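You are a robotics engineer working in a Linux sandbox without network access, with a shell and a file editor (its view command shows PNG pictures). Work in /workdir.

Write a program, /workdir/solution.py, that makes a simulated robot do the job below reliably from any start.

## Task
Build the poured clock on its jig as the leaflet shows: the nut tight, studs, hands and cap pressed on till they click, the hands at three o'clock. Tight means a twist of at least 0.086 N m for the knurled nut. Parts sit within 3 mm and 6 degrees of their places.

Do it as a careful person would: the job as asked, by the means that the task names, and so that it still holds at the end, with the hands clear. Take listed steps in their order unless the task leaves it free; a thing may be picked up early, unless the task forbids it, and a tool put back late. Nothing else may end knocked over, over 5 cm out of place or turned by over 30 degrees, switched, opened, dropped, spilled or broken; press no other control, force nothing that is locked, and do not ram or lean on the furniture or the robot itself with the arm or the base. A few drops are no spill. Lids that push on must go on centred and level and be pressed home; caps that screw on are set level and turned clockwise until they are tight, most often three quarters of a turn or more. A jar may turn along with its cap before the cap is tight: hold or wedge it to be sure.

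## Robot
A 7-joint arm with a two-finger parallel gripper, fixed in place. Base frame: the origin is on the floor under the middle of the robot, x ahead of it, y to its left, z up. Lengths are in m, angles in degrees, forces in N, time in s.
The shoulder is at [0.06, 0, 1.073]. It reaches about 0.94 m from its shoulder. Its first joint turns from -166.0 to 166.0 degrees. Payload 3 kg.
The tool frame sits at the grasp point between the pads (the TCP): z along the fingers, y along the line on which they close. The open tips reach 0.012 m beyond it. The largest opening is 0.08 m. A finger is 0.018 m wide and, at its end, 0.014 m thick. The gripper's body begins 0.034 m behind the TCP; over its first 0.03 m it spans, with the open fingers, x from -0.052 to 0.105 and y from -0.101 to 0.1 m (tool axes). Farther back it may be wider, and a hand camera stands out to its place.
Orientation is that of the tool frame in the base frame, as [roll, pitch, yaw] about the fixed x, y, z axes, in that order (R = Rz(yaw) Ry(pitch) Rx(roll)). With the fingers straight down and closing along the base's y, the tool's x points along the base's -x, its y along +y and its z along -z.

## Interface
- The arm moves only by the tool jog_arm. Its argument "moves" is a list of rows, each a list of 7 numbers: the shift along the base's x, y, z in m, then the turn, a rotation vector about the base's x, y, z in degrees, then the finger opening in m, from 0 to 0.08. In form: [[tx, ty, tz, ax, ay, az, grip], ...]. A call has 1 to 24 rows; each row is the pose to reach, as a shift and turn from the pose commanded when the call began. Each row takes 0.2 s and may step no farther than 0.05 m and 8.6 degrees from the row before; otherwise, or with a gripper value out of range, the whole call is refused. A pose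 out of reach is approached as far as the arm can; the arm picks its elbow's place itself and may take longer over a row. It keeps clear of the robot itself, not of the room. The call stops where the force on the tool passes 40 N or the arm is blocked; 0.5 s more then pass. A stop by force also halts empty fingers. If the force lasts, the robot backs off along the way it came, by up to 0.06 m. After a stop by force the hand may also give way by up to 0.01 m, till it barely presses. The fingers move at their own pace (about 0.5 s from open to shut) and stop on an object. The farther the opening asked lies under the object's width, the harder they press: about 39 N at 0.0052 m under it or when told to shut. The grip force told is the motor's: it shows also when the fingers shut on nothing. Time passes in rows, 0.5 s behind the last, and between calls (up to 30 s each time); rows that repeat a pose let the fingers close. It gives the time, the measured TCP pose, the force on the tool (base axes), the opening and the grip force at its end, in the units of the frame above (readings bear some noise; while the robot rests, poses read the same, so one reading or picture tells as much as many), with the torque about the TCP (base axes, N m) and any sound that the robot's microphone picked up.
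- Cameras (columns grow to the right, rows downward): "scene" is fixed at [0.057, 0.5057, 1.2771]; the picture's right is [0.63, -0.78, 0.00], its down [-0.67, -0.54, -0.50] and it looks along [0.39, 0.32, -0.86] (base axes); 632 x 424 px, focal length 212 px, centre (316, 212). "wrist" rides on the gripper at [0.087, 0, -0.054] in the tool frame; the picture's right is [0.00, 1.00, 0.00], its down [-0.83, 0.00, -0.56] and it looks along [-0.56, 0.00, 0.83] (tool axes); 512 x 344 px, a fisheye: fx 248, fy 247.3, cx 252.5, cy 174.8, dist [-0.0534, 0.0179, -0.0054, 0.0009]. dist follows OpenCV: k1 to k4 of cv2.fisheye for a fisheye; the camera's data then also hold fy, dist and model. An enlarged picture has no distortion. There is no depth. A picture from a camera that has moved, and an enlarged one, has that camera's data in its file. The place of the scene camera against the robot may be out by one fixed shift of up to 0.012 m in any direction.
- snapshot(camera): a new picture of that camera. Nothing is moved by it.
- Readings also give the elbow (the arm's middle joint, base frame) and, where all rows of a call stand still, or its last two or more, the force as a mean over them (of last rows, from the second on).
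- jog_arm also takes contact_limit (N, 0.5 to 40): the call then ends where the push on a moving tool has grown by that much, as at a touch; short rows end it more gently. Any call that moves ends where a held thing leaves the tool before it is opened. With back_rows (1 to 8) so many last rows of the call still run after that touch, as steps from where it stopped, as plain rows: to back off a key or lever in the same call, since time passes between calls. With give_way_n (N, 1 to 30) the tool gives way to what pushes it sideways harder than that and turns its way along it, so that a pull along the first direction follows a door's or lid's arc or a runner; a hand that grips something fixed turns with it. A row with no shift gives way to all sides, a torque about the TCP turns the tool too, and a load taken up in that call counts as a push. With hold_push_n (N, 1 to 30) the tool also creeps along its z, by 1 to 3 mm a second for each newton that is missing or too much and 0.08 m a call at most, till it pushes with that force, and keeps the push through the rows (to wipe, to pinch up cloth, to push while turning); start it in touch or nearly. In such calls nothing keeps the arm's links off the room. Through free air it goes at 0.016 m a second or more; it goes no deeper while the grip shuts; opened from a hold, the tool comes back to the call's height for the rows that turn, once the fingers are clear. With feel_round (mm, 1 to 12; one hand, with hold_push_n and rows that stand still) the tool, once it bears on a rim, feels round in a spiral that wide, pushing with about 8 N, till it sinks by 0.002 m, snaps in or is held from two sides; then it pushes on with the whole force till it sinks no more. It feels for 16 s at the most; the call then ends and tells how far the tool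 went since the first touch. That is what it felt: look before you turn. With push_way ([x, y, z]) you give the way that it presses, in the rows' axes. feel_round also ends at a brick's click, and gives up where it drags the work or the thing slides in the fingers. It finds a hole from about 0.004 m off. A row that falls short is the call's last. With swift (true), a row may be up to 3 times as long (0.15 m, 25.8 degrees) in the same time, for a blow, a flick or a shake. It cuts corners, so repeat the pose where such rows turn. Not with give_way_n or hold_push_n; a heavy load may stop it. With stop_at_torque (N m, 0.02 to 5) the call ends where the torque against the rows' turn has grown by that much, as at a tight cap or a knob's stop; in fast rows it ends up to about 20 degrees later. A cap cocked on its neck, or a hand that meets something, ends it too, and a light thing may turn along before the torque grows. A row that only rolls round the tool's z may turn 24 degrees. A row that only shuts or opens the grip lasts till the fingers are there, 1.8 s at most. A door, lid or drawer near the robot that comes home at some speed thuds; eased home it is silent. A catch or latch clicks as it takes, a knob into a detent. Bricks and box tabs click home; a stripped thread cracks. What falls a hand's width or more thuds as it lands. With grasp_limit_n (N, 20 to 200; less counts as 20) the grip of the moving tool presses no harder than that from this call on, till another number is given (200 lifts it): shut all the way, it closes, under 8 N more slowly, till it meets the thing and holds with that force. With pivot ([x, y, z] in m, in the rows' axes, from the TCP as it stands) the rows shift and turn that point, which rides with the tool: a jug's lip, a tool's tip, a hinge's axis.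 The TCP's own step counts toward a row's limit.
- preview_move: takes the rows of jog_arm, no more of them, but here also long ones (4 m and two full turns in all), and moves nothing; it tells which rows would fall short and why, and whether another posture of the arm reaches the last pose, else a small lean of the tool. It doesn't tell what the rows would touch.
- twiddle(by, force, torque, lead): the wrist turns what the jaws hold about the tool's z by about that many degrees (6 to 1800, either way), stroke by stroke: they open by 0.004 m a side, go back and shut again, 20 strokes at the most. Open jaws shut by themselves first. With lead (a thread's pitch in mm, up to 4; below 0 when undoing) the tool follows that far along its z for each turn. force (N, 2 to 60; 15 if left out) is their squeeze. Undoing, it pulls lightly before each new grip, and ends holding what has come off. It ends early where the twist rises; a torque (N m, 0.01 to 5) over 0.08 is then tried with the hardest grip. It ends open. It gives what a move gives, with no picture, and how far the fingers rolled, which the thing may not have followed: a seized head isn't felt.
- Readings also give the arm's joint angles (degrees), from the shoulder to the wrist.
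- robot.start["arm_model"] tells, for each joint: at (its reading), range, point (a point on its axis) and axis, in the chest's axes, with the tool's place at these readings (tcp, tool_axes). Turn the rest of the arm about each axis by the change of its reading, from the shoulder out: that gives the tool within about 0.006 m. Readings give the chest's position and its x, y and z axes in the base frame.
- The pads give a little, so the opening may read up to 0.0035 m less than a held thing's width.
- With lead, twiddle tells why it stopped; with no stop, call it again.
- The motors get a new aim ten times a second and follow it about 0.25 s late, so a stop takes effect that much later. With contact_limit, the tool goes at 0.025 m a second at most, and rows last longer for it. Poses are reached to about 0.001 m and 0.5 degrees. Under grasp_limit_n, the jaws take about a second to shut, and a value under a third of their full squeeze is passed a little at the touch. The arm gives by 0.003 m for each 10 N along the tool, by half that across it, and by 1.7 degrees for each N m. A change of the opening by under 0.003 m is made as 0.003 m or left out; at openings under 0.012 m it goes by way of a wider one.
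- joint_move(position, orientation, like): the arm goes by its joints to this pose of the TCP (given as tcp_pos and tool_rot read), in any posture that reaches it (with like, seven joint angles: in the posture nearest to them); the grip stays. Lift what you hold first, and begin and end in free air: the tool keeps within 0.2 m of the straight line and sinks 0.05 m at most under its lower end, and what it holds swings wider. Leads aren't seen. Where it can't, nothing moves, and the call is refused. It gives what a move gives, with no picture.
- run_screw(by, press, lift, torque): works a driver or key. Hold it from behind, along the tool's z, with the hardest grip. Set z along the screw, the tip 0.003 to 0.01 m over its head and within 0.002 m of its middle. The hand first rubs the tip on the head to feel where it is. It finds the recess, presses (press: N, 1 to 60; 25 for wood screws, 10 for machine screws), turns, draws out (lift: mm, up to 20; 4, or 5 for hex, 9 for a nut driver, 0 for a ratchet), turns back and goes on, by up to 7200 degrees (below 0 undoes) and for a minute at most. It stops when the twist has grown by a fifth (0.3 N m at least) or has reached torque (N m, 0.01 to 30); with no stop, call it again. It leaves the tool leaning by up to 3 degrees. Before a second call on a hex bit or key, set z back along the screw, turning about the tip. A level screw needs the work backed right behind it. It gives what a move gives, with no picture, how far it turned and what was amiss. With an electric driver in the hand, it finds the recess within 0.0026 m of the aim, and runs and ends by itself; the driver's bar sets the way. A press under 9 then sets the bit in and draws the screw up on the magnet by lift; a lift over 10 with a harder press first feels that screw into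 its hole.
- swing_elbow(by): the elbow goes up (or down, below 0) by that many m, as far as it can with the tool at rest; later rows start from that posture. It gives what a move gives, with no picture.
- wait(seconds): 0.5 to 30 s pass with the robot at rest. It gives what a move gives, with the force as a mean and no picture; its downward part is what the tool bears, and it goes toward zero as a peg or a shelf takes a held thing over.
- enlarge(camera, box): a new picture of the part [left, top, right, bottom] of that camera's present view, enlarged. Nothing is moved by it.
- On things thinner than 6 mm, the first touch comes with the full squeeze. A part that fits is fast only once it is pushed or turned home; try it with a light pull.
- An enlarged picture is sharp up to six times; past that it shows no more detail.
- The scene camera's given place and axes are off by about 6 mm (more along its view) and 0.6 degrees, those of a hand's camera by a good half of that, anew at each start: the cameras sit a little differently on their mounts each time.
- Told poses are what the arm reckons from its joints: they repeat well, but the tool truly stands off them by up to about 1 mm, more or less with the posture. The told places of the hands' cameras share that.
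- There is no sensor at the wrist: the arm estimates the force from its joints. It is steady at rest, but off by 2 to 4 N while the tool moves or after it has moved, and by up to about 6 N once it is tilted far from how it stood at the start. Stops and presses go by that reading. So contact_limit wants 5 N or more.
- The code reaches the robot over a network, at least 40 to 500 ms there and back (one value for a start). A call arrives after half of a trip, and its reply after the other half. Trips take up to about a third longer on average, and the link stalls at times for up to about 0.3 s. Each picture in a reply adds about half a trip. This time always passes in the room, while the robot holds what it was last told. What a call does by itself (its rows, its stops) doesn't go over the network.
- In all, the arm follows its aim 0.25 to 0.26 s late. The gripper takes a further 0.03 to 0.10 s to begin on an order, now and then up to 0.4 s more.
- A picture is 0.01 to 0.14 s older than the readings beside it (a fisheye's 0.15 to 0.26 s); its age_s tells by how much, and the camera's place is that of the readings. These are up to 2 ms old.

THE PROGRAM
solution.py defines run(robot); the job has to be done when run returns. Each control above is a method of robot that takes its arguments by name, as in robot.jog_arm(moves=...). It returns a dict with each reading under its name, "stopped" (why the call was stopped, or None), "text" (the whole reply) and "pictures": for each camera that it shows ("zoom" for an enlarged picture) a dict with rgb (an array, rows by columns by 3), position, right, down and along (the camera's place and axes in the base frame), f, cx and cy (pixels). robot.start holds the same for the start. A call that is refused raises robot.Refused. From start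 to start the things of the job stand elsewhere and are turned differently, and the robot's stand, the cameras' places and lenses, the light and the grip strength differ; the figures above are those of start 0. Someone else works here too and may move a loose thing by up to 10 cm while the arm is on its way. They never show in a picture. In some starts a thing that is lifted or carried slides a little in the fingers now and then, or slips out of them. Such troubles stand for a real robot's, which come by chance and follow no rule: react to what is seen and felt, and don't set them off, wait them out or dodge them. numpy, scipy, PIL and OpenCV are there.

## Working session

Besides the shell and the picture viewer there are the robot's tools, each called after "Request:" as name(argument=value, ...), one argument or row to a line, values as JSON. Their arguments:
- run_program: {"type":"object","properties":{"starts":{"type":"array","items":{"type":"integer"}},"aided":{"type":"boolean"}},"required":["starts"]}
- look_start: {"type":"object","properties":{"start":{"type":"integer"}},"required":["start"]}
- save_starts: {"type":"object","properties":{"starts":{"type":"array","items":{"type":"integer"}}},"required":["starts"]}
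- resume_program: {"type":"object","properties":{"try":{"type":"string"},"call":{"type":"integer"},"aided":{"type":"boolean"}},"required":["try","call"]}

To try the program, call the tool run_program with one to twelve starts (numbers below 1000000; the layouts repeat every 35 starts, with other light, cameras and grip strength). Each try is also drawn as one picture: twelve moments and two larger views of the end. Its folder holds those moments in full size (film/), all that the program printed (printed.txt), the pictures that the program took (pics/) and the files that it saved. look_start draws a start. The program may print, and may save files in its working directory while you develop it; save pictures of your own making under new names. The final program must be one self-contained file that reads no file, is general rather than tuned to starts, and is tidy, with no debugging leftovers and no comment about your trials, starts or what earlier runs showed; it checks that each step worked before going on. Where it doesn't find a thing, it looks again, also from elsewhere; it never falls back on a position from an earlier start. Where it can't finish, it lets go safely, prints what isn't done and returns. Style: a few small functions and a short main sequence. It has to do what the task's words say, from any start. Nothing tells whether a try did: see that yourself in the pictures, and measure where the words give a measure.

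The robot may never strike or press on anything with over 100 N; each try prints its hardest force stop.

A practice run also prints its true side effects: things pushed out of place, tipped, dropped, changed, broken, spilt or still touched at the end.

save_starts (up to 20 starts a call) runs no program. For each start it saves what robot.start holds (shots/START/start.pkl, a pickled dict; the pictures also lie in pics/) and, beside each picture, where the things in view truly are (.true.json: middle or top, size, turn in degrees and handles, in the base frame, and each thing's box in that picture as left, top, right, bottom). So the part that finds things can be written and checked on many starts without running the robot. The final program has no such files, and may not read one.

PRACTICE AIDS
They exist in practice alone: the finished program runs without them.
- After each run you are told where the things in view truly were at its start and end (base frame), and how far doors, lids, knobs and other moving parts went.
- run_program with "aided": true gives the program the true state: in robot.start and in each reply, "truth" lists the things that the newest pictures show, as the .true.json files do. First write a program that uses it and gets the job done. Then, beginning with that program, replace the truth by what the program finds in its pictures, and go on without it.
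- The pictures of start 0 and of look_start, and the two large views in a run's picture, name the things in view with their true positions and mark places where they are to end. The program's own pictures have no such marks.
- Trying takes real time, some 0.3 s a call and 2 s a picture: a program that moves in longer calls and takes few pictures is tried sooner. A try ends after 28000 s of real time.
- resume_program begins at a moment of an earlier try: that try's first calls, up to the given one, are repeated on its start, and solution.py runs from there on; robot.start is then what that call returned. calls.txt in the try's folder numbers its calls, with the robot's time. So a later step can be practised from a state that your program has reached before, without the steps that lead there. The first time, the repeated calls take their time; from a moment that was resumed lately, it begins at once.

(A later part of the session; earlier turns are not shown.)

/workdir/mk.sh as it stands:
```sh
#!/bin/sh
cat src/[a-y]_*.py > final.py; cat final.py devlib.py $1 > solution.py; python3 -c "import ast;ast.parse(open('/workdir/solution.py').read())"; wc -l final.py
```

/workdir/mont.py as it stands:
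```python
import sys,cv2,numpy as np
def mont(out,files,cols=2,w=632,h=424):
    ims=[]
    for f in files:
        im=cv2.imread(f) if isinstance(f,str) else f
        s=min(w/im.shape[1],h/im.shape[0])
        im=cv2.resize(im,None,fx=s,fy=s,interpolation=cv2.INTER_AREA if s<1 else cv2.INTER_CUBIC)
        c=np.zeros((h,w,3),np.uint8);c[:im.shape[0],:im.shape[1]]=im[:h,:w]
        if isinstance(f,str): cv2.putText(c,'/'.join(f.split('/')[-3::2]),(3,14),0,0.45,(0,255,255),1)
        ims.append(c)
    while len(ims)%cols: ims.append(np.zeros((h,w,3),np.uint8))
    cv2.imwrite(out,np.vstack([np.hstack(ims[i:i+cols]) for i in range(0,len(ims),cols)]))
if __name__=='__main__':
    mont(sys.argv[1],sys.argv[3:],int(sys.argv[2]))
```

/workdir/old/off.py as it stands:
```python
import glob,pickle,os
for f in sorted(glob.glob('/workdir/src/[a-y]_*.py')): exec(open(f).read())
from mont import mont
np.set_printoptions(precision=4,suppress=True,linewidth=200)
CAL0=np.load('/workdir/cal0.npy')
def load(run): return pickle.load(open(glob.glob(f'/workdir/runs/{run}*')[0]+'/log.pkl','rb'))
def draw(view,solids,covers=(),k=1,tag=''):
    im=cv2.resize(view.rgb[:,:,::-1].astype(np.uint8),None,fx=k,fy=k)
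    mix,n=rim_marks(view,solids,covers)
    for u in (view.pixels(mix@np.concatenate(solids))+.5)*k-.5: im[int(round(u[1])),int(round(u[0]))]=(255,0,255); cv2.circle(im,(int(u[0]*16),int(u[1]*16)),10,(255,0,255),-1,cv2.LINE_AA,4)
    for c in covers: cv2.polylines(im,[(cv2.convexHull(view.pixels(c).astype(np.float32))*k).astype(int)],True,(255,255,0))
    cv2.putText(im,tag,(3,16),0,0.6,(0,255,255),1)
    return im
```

```bash
cd /workdir && cat src/f_steps.py devlib.py; cat off.py
```

```text
# ---------------------------------------------------------------- the steps

def any_turn(point):
    return [Pose(point, axes) for axes in all_round(15)]


def look_round(bench):
    """Finds the jig and the leaflet, and sets the camera right."""
    find_jig(bench)
    for spot in SPOTS:
        bench.survey(spot)
    find_leaflet(bench)
    persist(calibrate, bench)
    persist(measure_jig, bench)
    for _, movement in max((bench.sightings(spot, MOVEMENT)[:1] for spot in SPOTS), key=lambda found: [score for score, _ in found]):
        bench.arm.things['movement'] = movement @ np.concatenate([grid((-0.03, 0.03), (-0.03, 0.03), 0.002, 0.006).reshape(-1, 3), disc(0.008, 0.043)])


def on_wood(view, point):
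    return WOOD.share(*view.tones(point + disc(0.012, 0)[None])).mean() > 0.6


def free_rack_hole(bench):
    """The free hole in the rack that is farthest from the jig."""
    for spot in SPOTS[1:3]:
        bench.survey(spot)
        holes = [hole.pos for _, hole in bench.sightings(spot, RACK_HOLE, RACK_TOP) if on_wood(bench.surveys[spot], hole.pos)]
        for point in sorted(holes, key=lambda point: -flat(point - bench.jig.pos)):
            if flat(point - bench.jig.pos) > 0.12:
                views = bench.stereo(point, 0.02)
                hole, quality = fit(views, RACK_HOLE, Pose(point), [0.003, 0.003, 0.001, 0.01, 0.01, 0.01], (0.004, 0.002, 0.0008))
                if quality > 0.6 and abs(hole.pos[2] - RACK_TOP) < 0.002:
                    return at_height(hole.pos, RACK_TOP)
    raise Trouble('the rack shows no free hole')


def rack_stud(bench, kind, point):
    """Moves the stud near a point into the rack."""
    goals = any_turn(free_rack_hole(bench) + 0.005 * UP)
    part = examine(bench, kind, point)
    if part:
        take(bench, part, goals)
        lower(bench, goals, RACK_TOP, 0.003)
        release(bench)


def clear_studs(bench):
    """Racks the loose studs that the face would cover or hem in."""
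    for spot in SPOTS[0], SPOTS[3]:
        bench.survey(spot)
        for kind in GOLD_STUD, WHITE_STUD:
            for score, pose in bench.sightings(spot, kind):
                if score > 0.5 and flat(pose.pos - bench.jig.pos) < 0.18 and not on_wood(bench.surveys[spot], pose.pos):
                    persist(rack_stud, bench, kind, pose.pos)


def seat_movement(bench):
    arm, goal = bench.arm, bench.jig + MOVEMENT.seat * UP
    part = find(bench, MOVEMENT)
    arm.things.pop('movement', None)
    take(bench, part, [goal])
    lower(bench, [goal], NEST_TOP, MOVEMENT.snug)
    release(bench)
    views = bench.stereo(goal.pos, 0.06)
    movement, quality = fit(views, MOVEMENT, goal, SPREAD)
    if quality < 0.3 or movement.apart(goal)[0] > 0.0025 or movement.apart(goal)[1] > 4:
        raise Trouble('it is not down in the nest')
    bench.spindle = at_height(movement.pos, 0)
    arm.things['spindle'] = bench.spindle + disc(0.002, SPINDLE_TOP)


def put_washer(bench, kind):
    seat = at_height(bench.spindle, kind.seat)
    put_in(bench, kind, any_turn(seat + 0.003 * UP), SPINDLE_TOP)
    release(bench)
    if abs(touch(bench.arm, seat + kind.top * UP, 0.012)) > 0.0018:
        raise Trouble('it does not lie on its seat')


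def scoop(face, lift, slope, opening):
    """The tool on its side, its lower finger under the face's tip, which it has tipped up by lift degrees."""
    edge = face @ ([0, 0.04, -0.008] - turned(-lift, 0, 0) @ [0, 0.131, 0])
    return Pose(edge, tool_axes(face.yaw + 180, 0, 90 - slope)) @ Pose([0, -opening / 2, 0.008])


def take_face(bench):
    """Slips a finger under the face's tip, tips it up on its rest and pinches it."""
    arm, face = bench.arm, find_face(bench)
    face = ring_pose([bench.look(face.pos, 0.075, height=0.2, lean=5, pitch=15)], face)
    face = level(at_height(face.pos, REST_TOP + 0.008), face.yaw)
    under = scoop(face, 0, 48, 0.05) + -0.0015 * UP
    before = under + -0.045 * face.axes[:, 1]
    arm.travel(before + 0.1 * UP, 0.05)
    if not (arm.move(before, step=0.005, contact_limit=8) and arm.move(under, step=0.005, rest=2)):
        raise Trouble('the hand met something')
    tipping = [*np.linspace((0, 48, 0.05), (8, 42, 0.04), 9), *np.linspace((8, 42, 0.04), (12, 37, 0.028), 7)]
    arm.follow([(scoop(face, *state), state[2]) for state in tipping] + [(scoop(face, 12, 37, 0.02), 0.0)] * 6)
    arm.follow([(scoop(face, *state), 0.0) for state in np.linspace((12, 37, 0.02), (22, 25, 0.009), 11)])
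    arm.move(Pose(at_height(arm.aim.pos, 0.875), tool_axes(face.yaw + 180, 0, 80)), step=0.008, rest=1)
    if arm.opening < 0.003:
        raise Trouble('it is not in the fingers')


def face_in_hand(bench):
    """The pose of the face's middle in the tool's frame, from its outline seen edge on."""
    views = [bench.eye.enlarge(box) for box in ([192, 0, 312, 110], [192, 220, 312, 340])]
    middle = Pose([0, 0.083, 0])
    outline = kind('face', BLACK, [middle @ np.concatenate(HALVES) + 0.004 * UP])
    pinch, quality = fit(views, outline, views[0].tool @ Pose(axes=turned(90, 0, 0)),
                         [0.002, 0.004, 0.001, 1, 1, 5], (0.006, 0.003, 0.001, 0.0006))
    return views[0].tool.inverse() @ pinch @ middle


def lay_face(bench):
    arm, jig = bench.arm, bench.jig

    def tool(z, slope):
        return Pose(at_height(bench.spindle, z), jig.axes @ turned(-slope, 0, 0)) @ hold.inverse()

    take_face(bench)
    hold = Pose([0, 0, 0.083], turned(90, 0, 0))
    arm.move(tool(0.846, 10), rest=1)
    hold = face_in_hand(bench)
    arm.move(tool(0.828, 10), step=0.005, rest=1)
    arm.follow([(tool(*state), 0.0) for state in [*np.linspace((0.828, 10), (0.824, 10), 4), *np.linspace((0.824, 10), (0.8065, 16), 14)]])
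    arm.follow([(arm.aim, opening) for opening in (0.012, 0.012, 0.016, 0.02, 0.02, *np.linspace(0.024, 0.06, 10), 0.06)])
    arm.follow([(pose, 0.08) for pose in path(arm.aim, arm.aim + -0.045 * jig.axes[:, 1], 0.004)])
    arm.rise(0.92)
    measure_face(bench)


def measure_face(bench):
    goal = level(at_height(bench.spindle, FACE_TOP), bench.jig.yaw)
    bench.arm.things['face'] = face_points(goal)
    face = ring_pose([bench.look(goal.pos, 0.07, turn=turn) for turn in (0, 90)], goal)
    if face.apart(goal)[0] > 0.003 or face.apart(goal)[1] > 5:
        raise Trouble('the face does not lie on the jig as it should')
    bench.face = level(at_height(face.pos, 0), face.yaw)


def twiddle(bench, by, torque):
    """Turns the nut from a centred grip; tells whether it met this twist."""
    arm = bench.arm
    yaw = bearing(bench.spindle - SHOULDER) + 45
    arm.move(Pose(at_height(bench.spindle, 0.8015), tool_axes(yaw)), step=0.003, rest=1)
    arm.read(arm.robot.twiddle(by=by, force=15, lead=1.25, torque=torque))
    arm.aim, arm.grip = arm.pose, arm.opening
    return 'twist' in str(arm.reply['stopped'])


def screw_nut(bench):
    seat = Pose(at_height(bench.spindle, NUT.seat))
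    persist(put_in, bench, NUT, any_turn(seat.pos + 0.0075 * UP), SPINDLE_TOP)
    release(bench)
    for _ in range(3):
        if any(twiddle(bench, 720, 0.12) for _ in range(5)):
            for _ in range(3):
                twiddle(bench, 60, 0.2)
        nut, quality = fit(bench.stereo(seat.pos, 0.025), NUT, seat, SPREAD)
        if quality > 0.4 and nut.pos[2] < NUT.seat + 0.0012:
            return measure_face(bench)
        bench.arm.travel(Pose(at_height(bench.spindle, 0.83), tool_axes(bearing(bench.spindle - SHOULDER) + 45)), 0.03)
    raise Trouble('the nut does not go down')


def press_on(bench, kind, goals, rim):
    """Fits a part that is pressed on till it clicks; if the grip is too weak for that, the fingertips do it."""
    arm = bench.arm
    clicked = press(arm, persist(put_in, bench, kind, goals, rim))
    release(bench)
    if not clicked:
        height = touch(arm, goals[0].pos + kind.top * UP, 0.007 if kind.holes else 0.0)
        if not press(arm, arm.aim + -height * UP) and arm.pose.pos[2] - TIPS > kind.seat + kind.top + 0.001:
            raise Trouble(f'the {kind.name} does not click')


def set_stud(bench, hour):
    kind = WHITE_STUD if hour % 3 else GOLD_STUD
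    seat = bench.face @ HOURS[hour] + kind.seat * UP
    press_on(bench, kind, any_turn(seat), FACE_TOP)
    bench.arm.things[hour] = seat + disc(kind.width / 2, kind.top)[::3]


def set_hand(bench, kind, hour):
    measure_face(bench)
    press_on(bench, kind, [level(at_height(bench.face.pos, kind.seat), bench.face.yaw + bearing(HOURS[hour]))], SPINDLE_TOP)


def set_cap(bench):
    press_on(bench, CAP, any_turn(at_height(bench.face.pos, CAP.seat)), SPINDLE_TOP)


def run(robot):
    bench = Bench(robot)
    steps = [('the look round', look_round), ('clearing the jig', clear_studs),
             ('the movement', lambda bench: persist(seat_movement, bench)),
             ('the rubber washer', lambda bench: persist(put_washer, bench, RUBBER)),
             ('the face', lay_face),
             ('the brass washer', lambda bench: persist(put_washer, bench, BRASS)),
             ('the nut', screw_nut),
             *[(f'the stud at {hour}', set_stud, hour) for hour in (12, 3, 6, 9, 1, 2, 4, 5, 7, 8, 10, 11)],
             ('the hour hand', set_hand, HOUR_HAND, 3), ('the minute hand', set_hand, MINUTE_HAND, 12), ('the cap', set_cap)]
    for done, (name, step, *details) in enumerate(steps):
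        try:
            step(bench, *details)
        except (Trouble, robot.Refused) as trouble:
            print(f'Stopped at {name}: {trouble}. Not done:', ', '.join(left[0] for left in steps[done:]))
            break
    let_go(bench)


# ================= development hooks
import pickle,sys,traceback
np.set_printoptions(precision=4,suppress=True,linewidth=200)
DEV=Record(n=0,pic=0,t=0,truth=[],bench=None,views=[])
KNOWN={'time_s','tcp_pos','tool_rot','force','moment','opening','grip_force','joint angles','elbow','stopped','text','pictures','truth','mean force','chest position','chest axes',"joints allow a turn about the tool's z of",'arm_model','stops so far'}
def say(*a): print(f'[{DEV.n} {DEV.t:.0f}]',*a,flush=True)
class Spy:
    def __init__(s,robot): s._r=robot; s.start=robot.start; s.Refused=robot.Refused
    def __getattr__(s,k):
        f=getattr(s._r,k)
        def g(**kw):
            r=f(**kw); DEV.n+=1; DEV.t=r.get('time_s',DEV.t)
            if r.get('truth') is not None: DEV.truth=r['truth']
            x={k:v for k,v in r.items() if k not in KNOWN and not k.startswith('stopped in')}
            if k not in('snapshot','enlarge') and (r['stopped'] or x or kw.get('contact_limit',0)>30): say('   #',k,r.get('tcp_pos'),'F',r.get('force'),'w',r.get('opening'),(r['stopped'] or '')[:70],x or '')
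            return r
        return g
def _wrap(name,before=None,after=None):
    f=globals()[name]
    def g(*a,**k):
        if before: before(*a,**k)
        r=f(*a,**k)
        if after: after(r,*a,**k)
        return r
    g.__name__=name; globals()[name]=g
_enl=Eye.enlarge
def _enlarge(s,box):
    v=_enl(s,box); DEV.pic+=1; v.n=DEV.pic; fr=sys._getframe(1); names=[]
    while fr and len(names)<3:
        if fr.f_code.co_name not in('g','zoom','look','stereo','<listcomp>','persist'): names.append(fr.f_code.co_name)
        fr=fr.f_back
    p=dict(v.picture); p['rgb']=cv2.imencode('.jpg',p['rgb'],[cv2.IMWRITE_JPEG_QUALITY,95,cv2.IMWRITE_JPEG_SAMPLING_FACTOR,cv2.IMWRITE_JPEG_SAMPLING_FACTOR_444])[1]
    with open('views.pkl','ab') as f: pickle.dump(dict(n=v.n,call=DEV.n,tag='/'.join(names),picture=p,camera=(v.camera.pos,v.camera.axes),tool=(v.tool.pos,v.tool.axes),table=v.table,truth=DEV.truth),f)
    return v
Eye.enlarge=_enlarge
def _truth(kind,pose):
    c=[x for x in DEV.truth if kind.name.split()[0] in x['name'] and kind.name.split()[-1] in x['name'] and flat(np.array(x['centre'])-pose.pos)<0.04]
    if not c: return ''
    x=min(c,key=lambda x:flat(np.array(x['centre'])-pose.pos)); return f"| true {np.round((np.array(x['centre'])-pose.pos)*1e3,1)} yaw {x['yaw']} tilt {x['tilt']} z {x['foot_top_z']}"
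def _fit(r,views,kind,guess,*a):
    who=sys._getframe(2).f_code.co_name
    if who.startswith('<'): return
    d=guess.inverse()@r[0]
    with open('fits.pkl','ab') as f: pickle.dump(dict(who=who,views=[v.n for v in views],kind=kind.name,solids=kind.solids,guess=(guess.pos,guess.axes),pose=(r[0].pos,r[0].axes),q=r[1]),f)
    say('  fit',who,kind.name,[v.n for v in views],r[0].pos,f'yaw {r[0].yaw:.1f} tilt {r[0].tilt():.1f} q {r[1]:.2f} moved',np.round((r[0].pos-guess.pos)*1e3,1),f'{guess.apart(r[0])[1]:.1f}',_truth(kind,r[0]))
_wrap('fit',after=_fit)
def _grip(r,bench,part,goals):
    t=level(part.pose.pos,part.pose.yaw)@r
    say('  grip at',np.round(bench.jig.inverse()@part.pose.pos,3),'yaw',round(wrap(attitude(t)[2]-bench.jig.yaw-90)),'lean',round(flat(attitude(t))),'shift',round((r.inverse()@(part.kind.tips+0.003)*1 if 0 else r.inverse()@((part.kind.tips+0.003)*UP))[0]*1e3),'clear',np.round(clearances(t,part.kind.width+PLAY,np.array([p for p in np.concatenate([bench.arm.obstacles(),clutter(part)]) if p[2]>t.pos[2]-TIPS-0.0005]))*1e3),'over',round(overreach(t)*1e3))
_wrap('choose_grip',after=_grip)
_wrap('look_at_held',after=lambda r,b:say('  held',b.held.hold.pos*1e3,'w',b.arm.opening,'aim-pose',(b.arm.aim.pos-b.arm.pose.pos)*1e3,[round(x) for x in b.arm.reply['joint angles']]))
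_wrap('lower',after=lambda r,b,*a:say('  lowered: tool-goal',(b.arm.pose.pos-r.pos)*1e3,'F',b.arm.reply['force']))
_wrap('press',after=lambda r,arm,t:say('  pressed',r,(arm.pose.pos-t.pos)*1e3))
_wrap('touch',after=lambda r,*a:say('  touch',round(r*1e3,1)))
_wrap('calibrate',after=lambda r,b:say('  mount',(b.eye.told.inverse()@b.eye.mount).pos*1e3,b.eye.told.apart(b.eye.mount)[1]))
_wrap('find_leaflet',after=lambda r,b:say('  leaflet',b.jig.inverse()@b.arm.things['leaflet'][[0,125]]))
def _state(b):
    S=lambda p:None if p is None else (p.pos.tolist(),p.axes.tolist())
    with open('states.pkl','ab') as f: pickle.dump(dict(call=DEV.n,jig=S(b.jig),face=S(b.face),spindle=b.spindle,mount=S(b.eye.mount),told=S(b.eye.told),table=b.eye.table,things=b.arm.things),f)
for _n in ('look_round','clear_studs','rack_stud','seat_movement','put_washer','lay_face','screw_nut','set_stud','set_hand','set_cap'):
    _wrap(_n,before=lambda b,*a,_n=_n:(say('==',_n,*[getattr(x,'name',x) for x in a]),_state(b)))
_run=run
def run(robot):
    try: _run(Spy(robot))
    except Exception: traceback.print_exc(file=sys.stdout)
    say('end')
import glob,pickle,os,time
for f in sorted(glob.glob('/workdir/src/[a-y]_*.py')): exec(compile(open(f).read(),f,'exec'))
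from mont import mont
np.set_printoptions(precision=4,suppress=True,linewidth=200)
def rundir(run): return sorted(glob.glob(f'/workdir/runs/{run}*'))[0]
def load(run): return pickle.load(open(rundir(run)+'/log.pkl','rb'))
MOUNT0=Pose([0.0866,0,-0.0536],Rotation.from_matrix(np.array([[0.0, -0.827, -0.5622], [1.0, 0.0, 0.0], [0.0, -0.5622, 0.827]])).as_matrix())
def oldview(c,mount=MOUNT0,table=None):
    tool=camera_pose(c)@MOUNT0.inverse(); v=View(c,tool@mount,table); v.tool=tool; return v
def draw(view,kind=None,pose=None,k=1,tag=''):
    im=cv2.resize(view.picture['rgb'][:,:,::-1].astype(np.uint8),None,fx=k,fy=k)
    if kind and pose:
        S=[pose@s for s in kind.solids]; mix,n=outline(view,S)
        for u in (view.pixels(mix@np.concatenate(S))+.5)*k-.5: cv2.circle(im,(int(u[0]*16),int(u[1]*16)),14,(255,0,255),-1,cv2.LINE_AA,4)
    cv2.putText(im,tag,(3,20),0,0.7,(0,255,255),2)
    return im
def classes(view):
    t=view.image.transpose(2,0,1)
    im=GOLD.share(*t)[...,None]*[0,220,255]+WHITE.share(*t)[...,None]*[255,255,255]+BLACK.share(*t)[...,None]*[255,60,0]+WOOD.share(*t)[...,None]*[0,0,140]
    return np.clip(im,0,255).astype(np.uint8)
```

```bash
cd /workdir && ./mk.sh
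```

```text
989 final.py
```

Request:
run_program(
  starts=[0,5,9,14],
  aided=true,
)

```text
start 0: the program ran to its end; ended at 1487 s after 1097 calls; force stops 0; side effects: none; picture: runs/025_start0/film.png
truly, at the start (base frame, m): clock movement middle [0.196, 0.361, 0.769], turned 120.0 degrees; heart clock face middle [0.145, 0.674, 0.776], turned -61.0 degrees; rubber washer middle [0.422, 0.179, 0.758], turned 131.0 degrees; brass washer middle [0.461, 0.133, 0.758], turned 131.0 degrees; gold hour stud middle [0.373, 0.443, 0.752], turned -68.0 degrees; gold hour stud middle [0.424, 0.426, 0.748], turned -3.0 degrees; gold hour stud middle [0.381, 0.284, 0.755], turned 138.0 degrees; gold hour stud middle [0.406, 0.261, 0.755], turned 138.0 degrees; white hour stud middle [0.411, 0.461, 0.748], turned 143.0 degrees; white hour stud middle [0.379, 0.33, 0.755], turned 138.0 degrees; white hour stud middle [0.403, 0.308, 0.755], turned 138.0 degrees; white hour stud middle [0.428, 0.286, 0.755], turned 138.0 degrees; white hour stud middle [0.516, 0.438, 0.748], turned -48.0 degrees; white hour stud middle [0.505, 0.496, 0.748], turned -2.0 degrees; white hour stud middle [0.557, 0.446, 0.748], turned 76.0 degrees; white hour stud middle [0.45, 0.311, 0.755], turned 138.0 degrees
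truly, at the end (base frame, m): clock movement middle [0.314, 0.527, 0.787], turned -45.0 degrees; heart clock face middle [0.145, 0.674, 0.776], turned -61.0 degrees; gold hour stud middle [0.364, 0.401, 0.747], turned -89.0 degrees; gold hour stud middle [0.426, 0.333, 0.755], turned -4.0 degrees; white hour stud middle [0.355, 0.353, 0.755], turned 67.0 degrees; white hour stud middle [0.516, 0.438, 0.748], turned -48.0 degrees; white hour stud middle [0.505, 0.496, 0.748], turned -2.0 degrees; white hour stud middle [0.557, 0.446, 0.748], turned 76.0 degrees; clock leaflet middle [0.508, 0.691, 0.873], turned -48.0 degrees; stud rack middle [0.391, 0.32, 0.747], turned -42.0 degrees; parts board middle [0.505, 0.211, 0.75], turned -49.0 degrees
8 0.1] 0.6 
[992 1305]   fit examine movement [477, 478] [-0.0425  0.4702  0.7508] yaw 42.4 tilt 0.1 q 0.11 moved [ 0.3  0.3 -0.2] 0.4 
[1002 1322]   fit examine movement [482, 483] [0.2198 0.2221 0.7497] yaw 41.7 tilt 0.1 q 0.10 moved [ 0.5  0.6 -1.3] 0.3 
[1006 1328]   fit examine movement [484, 485] [0.4191 0.1889 0.7398] yaw 0.6 tilt 0.1 q 0.05 moved [0.6 0.2 0.8] 0.6 
seat_movement: no movement was found
[1011 1340] == seat_movement
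[1029 1378]   fit examine movement [495, 496] [0.3002 0.539  0.7623] yaw 55.9 tilt 0.1 q 0.11 moved [ 0.1 -0.7 -0.7] 1.9 | true [ 13.8 -12.   24.7] yaw -45.0 tilt 0 z [0.758, 0.816]
[1041 1397]   fit examine movement [501, 502] [0.086  0.3485 0.739 ] yaw 42.2 tilt 0.1 q 0.11 moved [-0.1  0.8  0. ] 0.2 
[1047 1407]   fit examine movement [504, 505] [0.3012 0.5394 0.7584] yaw 53.4 tilt 0.1 q 0.10 moved [ 0.1 -0.2 -0.6] 0.6 | true [ 12.8 -12.4  28.6] yaw -45.0 tilt 0 z [0.758, 0.816]
[1051 1413]   fit examine movement [506, 507] [0.324  0.5202 0.7545] yaw 43.9 tilt 0.4 q 0.22 moved [ 0.  -1.3 -0.5] 2.0 | true [-10.    6.8  32.5] yaw -45.0 tilt 0 z [0.758, 0.816]
[1055 1418]   fit examine movement [508, 509] [0.3068 0.5013 0.7574] yaw 30.7 tilt 0.0 q 0.07 moved [ 0.   0.6 -1.6] 0.7 | true [ 7.2 25.7 29.6] yaw -45.0 tilt 0 z [0.758, 0.816]
[1059 1424]   fit examine movement [510, 511] [0.2944 0.5256 0.7575] yaw 42.9 tilt 0.1 q 0.10 moved [ 2.   1.3 -1.5] 0.9 | true [19.6  1.4 29.5] yaw -45.0 tilt 0 z [0.758, 0.816]
[1065 1434]   fit examine movement [513, 514] [-0.1105  0.536   0.7574] yaw 43.9 tilt 0.2 q 0.24 moved [-1.3  0.5  2.4] 1.9 
[1069 1440]   fit examine movement [515, 516] [0.051  0.3841 0.7386] yaw 42.7 tilt 0.1 q 0.10 moved [ 0.6  0.6 -0.4] 0.8 
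[1073 1446]   fit examine movement [517, 518] [-0.0393  0.4732  0.7391] yaw 43.9 tilt 0.1 q 0.13 moved [-0.1  0.1  0.1] 1.9 
[1083 1462]   fit examine movement [522, 523] [0.2983 0.1359 0.7399] yaw 43.8 tilt 0.2 q 0.15 moved [0.6 0.4 0.9] 1.8 
[1087 1468]   fit examine movement [524, 525] [0.2162 0.2195 0.758 ] yaw 43.9 tilt 0.1 q 0.13 moved [ 0.5  0.4 -1. ] 1.9 
seat_movement: no movement was found
Stopped at the movement: seat_movement failed again and again. Not done: the movement, the rubber washer, the face, the brass washer, the nut, the stud at 12, the stud at 3, the stud at 6, the stud at 9, the stud at 1, the stud at 2, the stud at 4, the stud at 5, the stud at 7, the stud at 8, the stud at 10, the stud at 11, the hour hand, the minute hand, the cap
[1097 1487] end

start 5: the program ran to its end; ended at 985 s after 726 calls; force stops 0; side effects: none; picture: runs/025_start5/film.png
truly, at the start (base frame, m): clock movement middle [0.192, 0.476, 0.769], turned 17.0 degrees; heart clock face middle [0.063, 0.765, 0.776], turned -48.0 degrees; rubber washer middle [0.42, 0.262, 0.758], turned 126.0 degrees; brass washer middle [0.455, 0.214, 0.758], turned 126.0 degrees; gold hour stud middle [0.379, 0.471, 0.755], turned 131.0 degrees; gold hour stud middle [0.401, 0.447, 0.755], turned 131.0 degrees; gold hour stud middle [0.423, 0.422, 0.755], turned 131.0 degrees; gold hour stud middle [0.444, 0.397, 0.755], turned 131.0 degrees; white hour stud middle [0.405, 0.665, 0.748], turned -121.0 degrees; white hour stud middle [0.483, 0.536, 0.748], turned 45.0 degrees; white hour stud middle [0.522, 0.518, 0.748], turned -63.0 degrees; white hour stud middle [0.545, 0.491, 0.748], turned 66.0 degrees; white hour stud middle [0.474, 0.615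, 0.748], turned -6.0 degrees; white hour stud middle [0.453, 0.637, 0.748], turned -139.0 degrees; white hour stud middle [0.523, 0.572, 0.748], turned 167.0 degrees; knurled nut middle [0.46, 0.292, 0.761], turned 126.0 degrees
truly, at the end (base frame, m): clock movement middle [0.315, 0.597, 0.787], turned -45.0 degrees; heart clock face middle [0.063, 0.765, 0.776], turned -48.0 degrees; rubber washer middle [0.42, 0.262, 0.758], turned 126.0 degrees; gold hour stud middle [0.379, 0.471, 0.755], turned 131.0 degrees; gold hour stud middle [0.401, 0.447, 0.755], turned 131.0 degrees; gold hour stud middle [0.423, 0.422, 0.755], turned 131.0 degrees; gold hour stud middle [0.444, 0.397, 0.755], turned 131.0 degrees; white hour stud middle [0.495, 0.44, 0.755], turned -135.0 degrees; white hour stud middle [0.483, 0.536, 0.748], turned 45.0 degrees; white hour stud middle [0.522, 0.518, 0.748], turned -63.0 degrees; white hour stud middle [0.545, 0.491, 0.748], turned 66.0 degrees; white hour stud middle [0.47, 0.419, 0.755], turned -21.0 degrees; white hour stud middle [0.397, 0.715, 0.746], turned -100.0 degrees; white hour stud middle [0.523, 0.572, 0.748], turned 167.0 degrees; white hour stud middle [0.616, 0.45, 0.748], turned -180.0 degrees; knurled nut middle [0.46, 0.292, 0.761], turned 126.0 degrees
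amine movement [299, 300] [0.2624 0.2576 0.74  ] yaw 45.2 tilt 0.3 q 0.17 moved [0.6 0.  1. ] 2.8 
[639 833]   fit examine movement [302, 303] [-0.0909  0.5988  0.7365] yaw 45.2 tilt 0.5 q 0.27 moved [-0.1 -1.9 -2.5] 3.3 
[643 838]   fit examine movement [304, 305] [-0.0462  0.5529  0.7386] yaw 44.7 tilt 0.1 q 0.25 moved [ 0.3  0.2 -0.4] 2.7 
[647 843]   fit examine movement [306, 307] [0.0229 0.4844 0.738 ] yaw 44.7 tilt 0.1 q 0.18 moved [-0.3  0.5 -1. ] 2.7 
seat_movement: no movement was found
[652 856] == seat_movement
[670 895]   fit examine movement [317, 318] [0.3147 0.5804 0.752 ] yaw 44.9 tilt 0.2 q 0.37 moved [3.1 0.8 1. ] 2.9 | true [ 0.3 16.6 35. ] yaw -45.0 tilt 0 z [0.758, 0.816]
[674 901]   fit examine movement [319, 320] [0.1895 0.3177 0.7382] yaw 44.5 tilt 0.1 q 0.21 moved [-0.1  0.1 -0.8] 2.5 
[678 907]   fit examine movement [321, 322] [0.0616 0.4453 0.7385] yaw 45.0 tilt 0.2 q 0.15 moved [ 0.   0.5 -0.5] 3.0 
[682 912]   fit examine movement [323, 324] [0.1338 0.3737 0.737 ] yaw 45.2 tilt 0.2 q 0.23 moved [-1.  -0.4 -2. ] 2.9 
[688 922]   fit examine movement [326, 327] [0.3152 0.5804 0.7513] yaw 45.1 tilt 0.3 q 0.38 moved [3.1 1.5 0.3] 3.1 | true [-0.2 16.6 35.7] yaw -45.0 tilt 0 z [0.758, 0.816]
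[694 932]   fit examine movement [329, 330] [0.3141 0.1987 0.7467] yaw 35.4 tilt 0.0 q 0.06 moved [ 0.2  0.3 -0.3] 0.6 
[698 937]   fit examine movement [331, 332] [0.4234 0.263  0.7382] yaw 41.8 tilt 0.0 q 0.06 moved [-0.   0.6 -0.8] 0.2 
[702 943]   fit examine movement [333, 334] [0.2626 0.2578 0.7409] yaw 47.6 tilt 0.1 q 0.11 moved [0.7 0.2 1.9] 0.4 
[708 954]   fit examine movement [336, 337] [-0.0943  0.6006  0.7386] yaw 44.8 tilt 0.2 q 0.24 moved [ 0.2 -0.1 -0.4] 2.8 
[712 959]   fit examine movement [338, 339] [-0.0464  0.5531  0.7384] yaw 44.9 tilt 0.2 q 0.25 moved [ 0.1  0.4 -0.6] 2.9 
[716 965]   fit examine movement [340, 341] [-0.1729  0.6788  0.7404] yaw 44.6 tilt 0.1 q 0.24 moved [-0.8  0.1  1.4] 2.6 
[720 971]   fit examine movement [342, 343] [0.0239 0.4829 0.7379] yaw 44.9 tilt 0.2 q 0.24 moved [ 0.4  0.2 -1.1] 2.9 
seat_movement: no movement was found
Stopped at the movement: seat_movement failed again and again. Not done: the movement, the rubber washer, the face, the brass washer, the nut, the stud at 12, the stud at 3, the stud at 6, the stud at 9, the stud at 1, the stud at 2, the stud at 4, the stud at 5, the stud at 7, the stud at 8, the stud at 10, the stud at 11, the hour hand, the minute hand, the cap
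[726 985] end

start 9: the program ran to its end; ended at 850 s after 986 calls; force stops 0; side effects: none; picture: runs/025_start9/film.png
truly, at the start (base frame, m): clock movement middle [0.147, 0.443, 0.769], turned 146.0 degrees; heart clock face middle [0.112, 0.683, 0.776], turned -43.0 degrees; rubber washer middle [0.435, 0.231, 0.758], turned 136.0 degrees; brass washer middle [0.478, 0.189, 0.758], turned 136.0 degrees; gold hour stud middle [0.399, 0.493, 0.748], turned -77.0 degrees; gold hour stud middle [0.304, 0.361, 0.755], turned 100.0 degrees; gold hour stud middle [0.309, 0.328, 0.755], turned 100.0 degrees; gold hour stud middle [0.315, 0.296, 0.755], turned 100.0 degrees; white hour stud middle [0.436, 0.518, 0.748], turned -143.0 degrees; white hour stud middle [0.45, 0.552, 0.748], turned -102.0 degrees; white hour stud middle [0.505, 0.435, 0.748], turned -125.0 degrees; white hour stud middle [0.44, 0.428, 0.748], turned 67.0 degrees; white hour stud middle [0.444, 0.591, 0.748], turned 131.0 degrees; white hour stud middle [0.369, 0.372, 0.755], turned 100.0 degrees; white hour stud middle [0.375, 0.339, 0.755], turned 100.0 degrees; white hour stud middle [0.551, 0.49, 0.748], turned 51.0 degrees
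truly, at the end (base frame, m): clock movement middle [0.147, 0.443, 0.769], turned 146.0 degrees; heart clock face middle [0.112, 0.683, 0.776], turned -43.0 degrees; rubber washer middle [0.435, 0.231, 0.758], turned 136.0 degrees; brass washer middle [0.478, 0.189, 0.758], turned 136.0 degrees; gold hour stud middle [0.399, 0.493, 0.748], turned -77.0 degrees; gold hour stud middle [0.304, 0.361, 0.755], turned 100.0 degrees; gold hour stud middle [0.309, 0.328, 0.755], turned 100.0 degrees; gold hour stud middle [0.315, 0.296, 0.755], turned 100.0 degrees; white hour stud middle [0.436, 0.518, 0.748], turned -143.0 degrees; white hour stud middle [0.45, 0.552, 0.748], turned -102.0 degrees; white hour stud middle [0.505, 0.435, 0.748], turned -125.0 degrees; white hour stud middle [0.44, 0.428, 0.748], turned 67.0 degrees; white hour stud middle [0.444, 0.591, 0.748], turned 131.0 degrees; white hour stud middle [0.369, 0.372, 0.755], turned 100.0 degrees; white hour stud middle [0.375, 0.339, 0.755], turned 100.0 degrees; white hour stud middle [0.551, 0.49, 0.748], turned 51.0 degrees
ole free hole in the rack [461, 462] [0.3479 0.3025 0.7542] yaw 0.0 tilt 0.0 q 0.55 moved [-1.8  1.8  0.2] 0.0 
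[932 805]   fit free_rack_hole free hole in the rack [463, 464] [0.3252 0.3004 0.7541] yaw -0.0 tilt 0.0 q 0.11 moved [-0.5  2.3  0.1] 0.0 
[936 808]   fit free_rack_hole free hole in the rack [465, 466] [0.3138 0.2981 0.7542] yaw 0.0 tilt 0.0 q 0.30 moved [1.5 1.4 0.2] 0.0 
[940 812]   fit free_rack_hole free hole in the rack [467, 468] [0.3127 0.3048 0.7539] yaw -0.0 tilt 0.0 q 0.14 moved [-0.9  0.  -0.1] 0.0 
[944 815]   fit free_rack_hole free hole in the rack [469, 470] [0.3433 0.3329 0.754 ] yaw -0.0 tilt 0.0 q 0.17 moved [-2.4  0.2  0. ] 0.0 
[948 818]   fit free_rack_hole free hole in the rack [471, 472] [0.3156 0.3276 0.7537] yaw -0.0 tilt 0.0 q 0.20 moved [-3.4  0.2 -0.3] 0.0 
[952 821]   fit free_rack_hole free hole in the rack [473, 474] [0.3741 0.3483 0.754 ] yaw 0.0 tilt 0.0 q 0.09 moved [-1.   0.9 -0. ] 0.0 
[956 824]   fit free_rack_hole free hole in the rack [475, 476] [0.3083 0.3307 0.7541] yaw -0.0 tilt 0.0 q 0.29 moved [-0.  -2.1  0.1] 0.0 
[960 828]   fit free_rack_hole free hole in the rack [477, 478] [0.3094 0.3585 0.7536] yaw 0.0 tilt 0.0 q 0.26 moved [-3.   0.4 -0.4] 0.0 
[964 831]   fit free_rack_hole free hole in the rack [479, 480] [0.3375 0.3684 0.754 ] yaw -0.0 tilt 0.0 q 0.54 moved [-2.9  2.3  0. ] 0.0 
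[968 834]   fit free_rack_hole free hole in the rack [481, 482] [0.3046 0.3707 0.754 ] yaw 0.0 tilt 0.0 q 0.15 moved [-1.1  3.3  0. ] 0.0 
[972 837]   fit free_rack_hole free hole in the rack [483, 484] [0.3655 0.4038 0.754 ] yaw -0.0 tilt 0.0 q 0.15 moved [-2.9  0.3 -0. ] 0.0 
[976 840]   fit free_rack_hole free hole in the rack [485, 486] [0.3348 0.3985 0.754 ] yaw 0.0 tilt 0.0 q 0.13 moved [-1.5  0.4  0. ] 0.0 
[980 844]   fit free_rack_hole free hole in the rack [487, 488] [0.3014 0.3937 0.754 ] yaw 0.0 tilt 0.0 q 0.11 moved [-2.9 -0.4 -0. ] 0.0 
[984 847]   fit free_rack_hole free hole in the rack [489, 490] [0.2989 0.3951 0.7541] yaw -0.0 tilt 0.0 q 0.54 moved [-4.1  1.   0.1] 0.0 
rack_stud: the rack shows no free hole
Stopped at clearing the jig: rack_stud failed again and again. Not done: clearing the jig, the movement, the rubber washer, the face, the brass washer, the nut, the stud at 12, the stud at 3, the stud at 6, the stud at 9, the stud at 1, the stud at 2, the stud at 4, the stud at 5, the stud at 7, the stud at 8, the stud at 10, the stud at 11, the hour hand, the minute hand, the cap
[986 850] end

start 14: the program ran to its end; ended at 449 s after 300 calls; force stops 0; side effects: none; picture: runs/025_start14/film.png
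truly, at the start (base frame, m): clock movement middle [0.118, 0.392, 0.769], turned 76.0 degrees; heart clock face middle [0.072, 0.693, 0.776], turned -45.0 degrees; rubber washer middle [0.473, 0.228, 0.758], turned 136.0 degrees; brass washer middle [0.516, 0.186, 0.758], turned 136.0 degrees; gold hour stud middle [0.362, 0.355, 0.755], turned 136.0 degrees; gold hour stud middle [0.416, 0.521, 0.748], turned 50.0 degrees; gold hour stud middle [0.41, 0.309, 0.755], turned 136.0 degrees; gold hour stud middle [0.434, 0.286, 0.755], turned 136.0 degrees; white hour stud middle [0.385, 0.378, 0.755], turned 136.0 degrees; white hour stud middle [0.462, 0.438, 0.748], turned 56.0 degrees; white hour stud middle [0.433, 0.333, 0.755], turned 136.0 degrees; white hour stud middle [0.457, 0.31, 0.755], turned 136.0 degrees; white hour stud middle [0.435, 0.492, 0.748], turned 160.0 degrees; knurled nut middle [0.507, 0.264, 0.761], turned 136.0 degrees; hour hand middle [0.55, 0.292, 0.76], turned -44.0 degrees; minute hand middle [0.623, 0.289, 0.76], turned -44.0 degrees
truly, at the end (base frame, m): clock movement middle [0.279, 0.491, 0.787], turned -45.0 degrees; heart clock face middle [0.072, 0.693, 0.776], turned -45.0 degrees; rubber washer middle [0.271, 0.485, 0.775], turned -179.0 degrees; gold hour stud middle [0.36, 0.355, 0.755], turned 135.0 degrees; white hour stud middle [0.384, 0.378, 0.755], turned 135.0 degrees; white hour stud middle [0.462, 0.438, 0.748], turned 56.0 degrees; white hour stud middle [0.402, 0.531, 0.746], turned -146.0 degrees; white hour stud middle [0.504, 0.402, 0.748], turned -7.0 degrees; white hour stud middle [0.558, 0.383, 0.748], turned -149.0 degrees; white hour stud middle [0.53, 0.369, 0.748], turned -135.0 degrees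; knurled nut middle [0.507, 0.264, 0.761], turned 136.0 degrees; hour hand middle [0.55, 0.292, 0.76], turned -44.0 degrees; minute hand middle [0.623, 0.289, 0.76], turned -44.0 degrees; face rest middle [0.076, 0.698, 0.756], turned -39.0 degrees; clock leaflet middle [0.48, 0.653, 0.873], turned -40.0 degrees
7, 1.4, 0.2] w 0.0066 stopped in row 5: the force on the tool changed by as much as was aske 
[265 382]    # jog_arm [0.2732, 0.4843, 0.7896] F [-1.8, 2.0, -0.5] w 0.0066 stopped in row 3: it sank and bears again, or is held from two sides;  {'the tool went since the first touch': [0.0016, -0.0004, -0.005]}
[266 383]   lowered: tool-goal [-0.3     0.      0.5354] F [-2.5, 2.3, 0.0]
[272 391]   fit seat_movement movement [125, 126] [0.273  0.4829 0.7753] yaw -45.6 tilt 0.4 q 0.61 moved [ 0.5 -0.8  1.3] 0.4 | true [ 6.   8.1 11.7] yaw -45.0 tilt 0 z [0.758, 0.816]
[272 391] == put_washer rubber washer
[278 400]   fit examine rubber washer [128, 129] [0.4723 0.2278 0.7578] yaw -0.1 tilt 0.5 q 0.78 moved [ 0.4 -0.2 -1.2] 0.5 | true [0.7 0.2 0.2] yaw 136.0 tilt 0 z [0.757, 0.76]
[278 400]   grip at [ 0.323 -0.036  0.758] yaw -29 lean 0 shift 0 clear [152. 141. 102. 139. 109.] over -309
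[280 405]   fit take rubber washer [128, 129, 130] [0.4724 0.2273 0.7586] yaw -0.8 tilt 1.1 q 0.71 moved [ 0.1 -0.5  0.8] 1.5 | true [ 0.6  0.7 -0.6] yaw 136.0 tilt 0 z [0.757, 0.76]
[280 405]   fit take rubber washer [130] [0.4727 0.2273 0.7582] yaw -0.8 tilt 1.0 q 1.00 moved [ 0.3 -0.  -0.4] 0.1 | true [ 0.3  0.7 -0.2] yaw 136.0 tilt 0 z [0.757, 0.76]
[285 415]   fit look_at_held rubber washer [131] [0.2731 0.4831 0.8333] yaw 45.2 tilt 2.4 q 0.78 moved [ 0.5 -0.1  0.8] 2.4 | true [-0.1  0.9 -0.3] yaw -179.0 tilt 3 z [0.831, 0.836]
[285 415]   held [-0.1891 -0.4707  7.9313] w 0.0266 aim-pose [ 0.3613 -0.2079  0.0127] [57, 19, 8, 132, -6, 28, 10]
[287 422]   lowered: tool-goal [-0.4364  0.3894  0.5988] F [0.2, 1.7, -0.1]
[292 431]    # jog_arm [0.2729, 0.4828, 0.7889] F [-1.2, 0.1, 0.8] w 0.0118 stopped in row 13: the force on the tool changed by as much as was ask 
[292 431]   touch -0.1
[292 431] == lay_face
[297 443]   fit find_face face [133] [0.0766 0.6969 0.7777] yaw -45.6 tilt 0.0 q 0.88 moved [ 0.3 -0.6 -2.3] 0.6 | true [-4.6 -3.9 -1.7] yaw -45.0 tilt 0 z [0.772, 0.78]
[299 446]   fit ring_pose face [134] [0.0768 0.6971 0.7804] yaw -45.8 tilt 0.1 q 0.60 moved [0.1 0.3 0.4] 0.2 | true [-4.8 -4.1 -4.4] yaw -45.0 tilt 0 z [0.772, 0.78]
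Stopped at the face: the face does not show where it should. Not done: the face, the brass washer, the nut, the stud at 12, the stud at 3, the stud at 6, the stud at 9, the stud at 1, the stud at 2, the stud at 4, the stud at 5, the stud at 7, the stud at 8, the stud at 10, the stud at 11, the hour hand, the minute hand, the cap
[300 449] end
```

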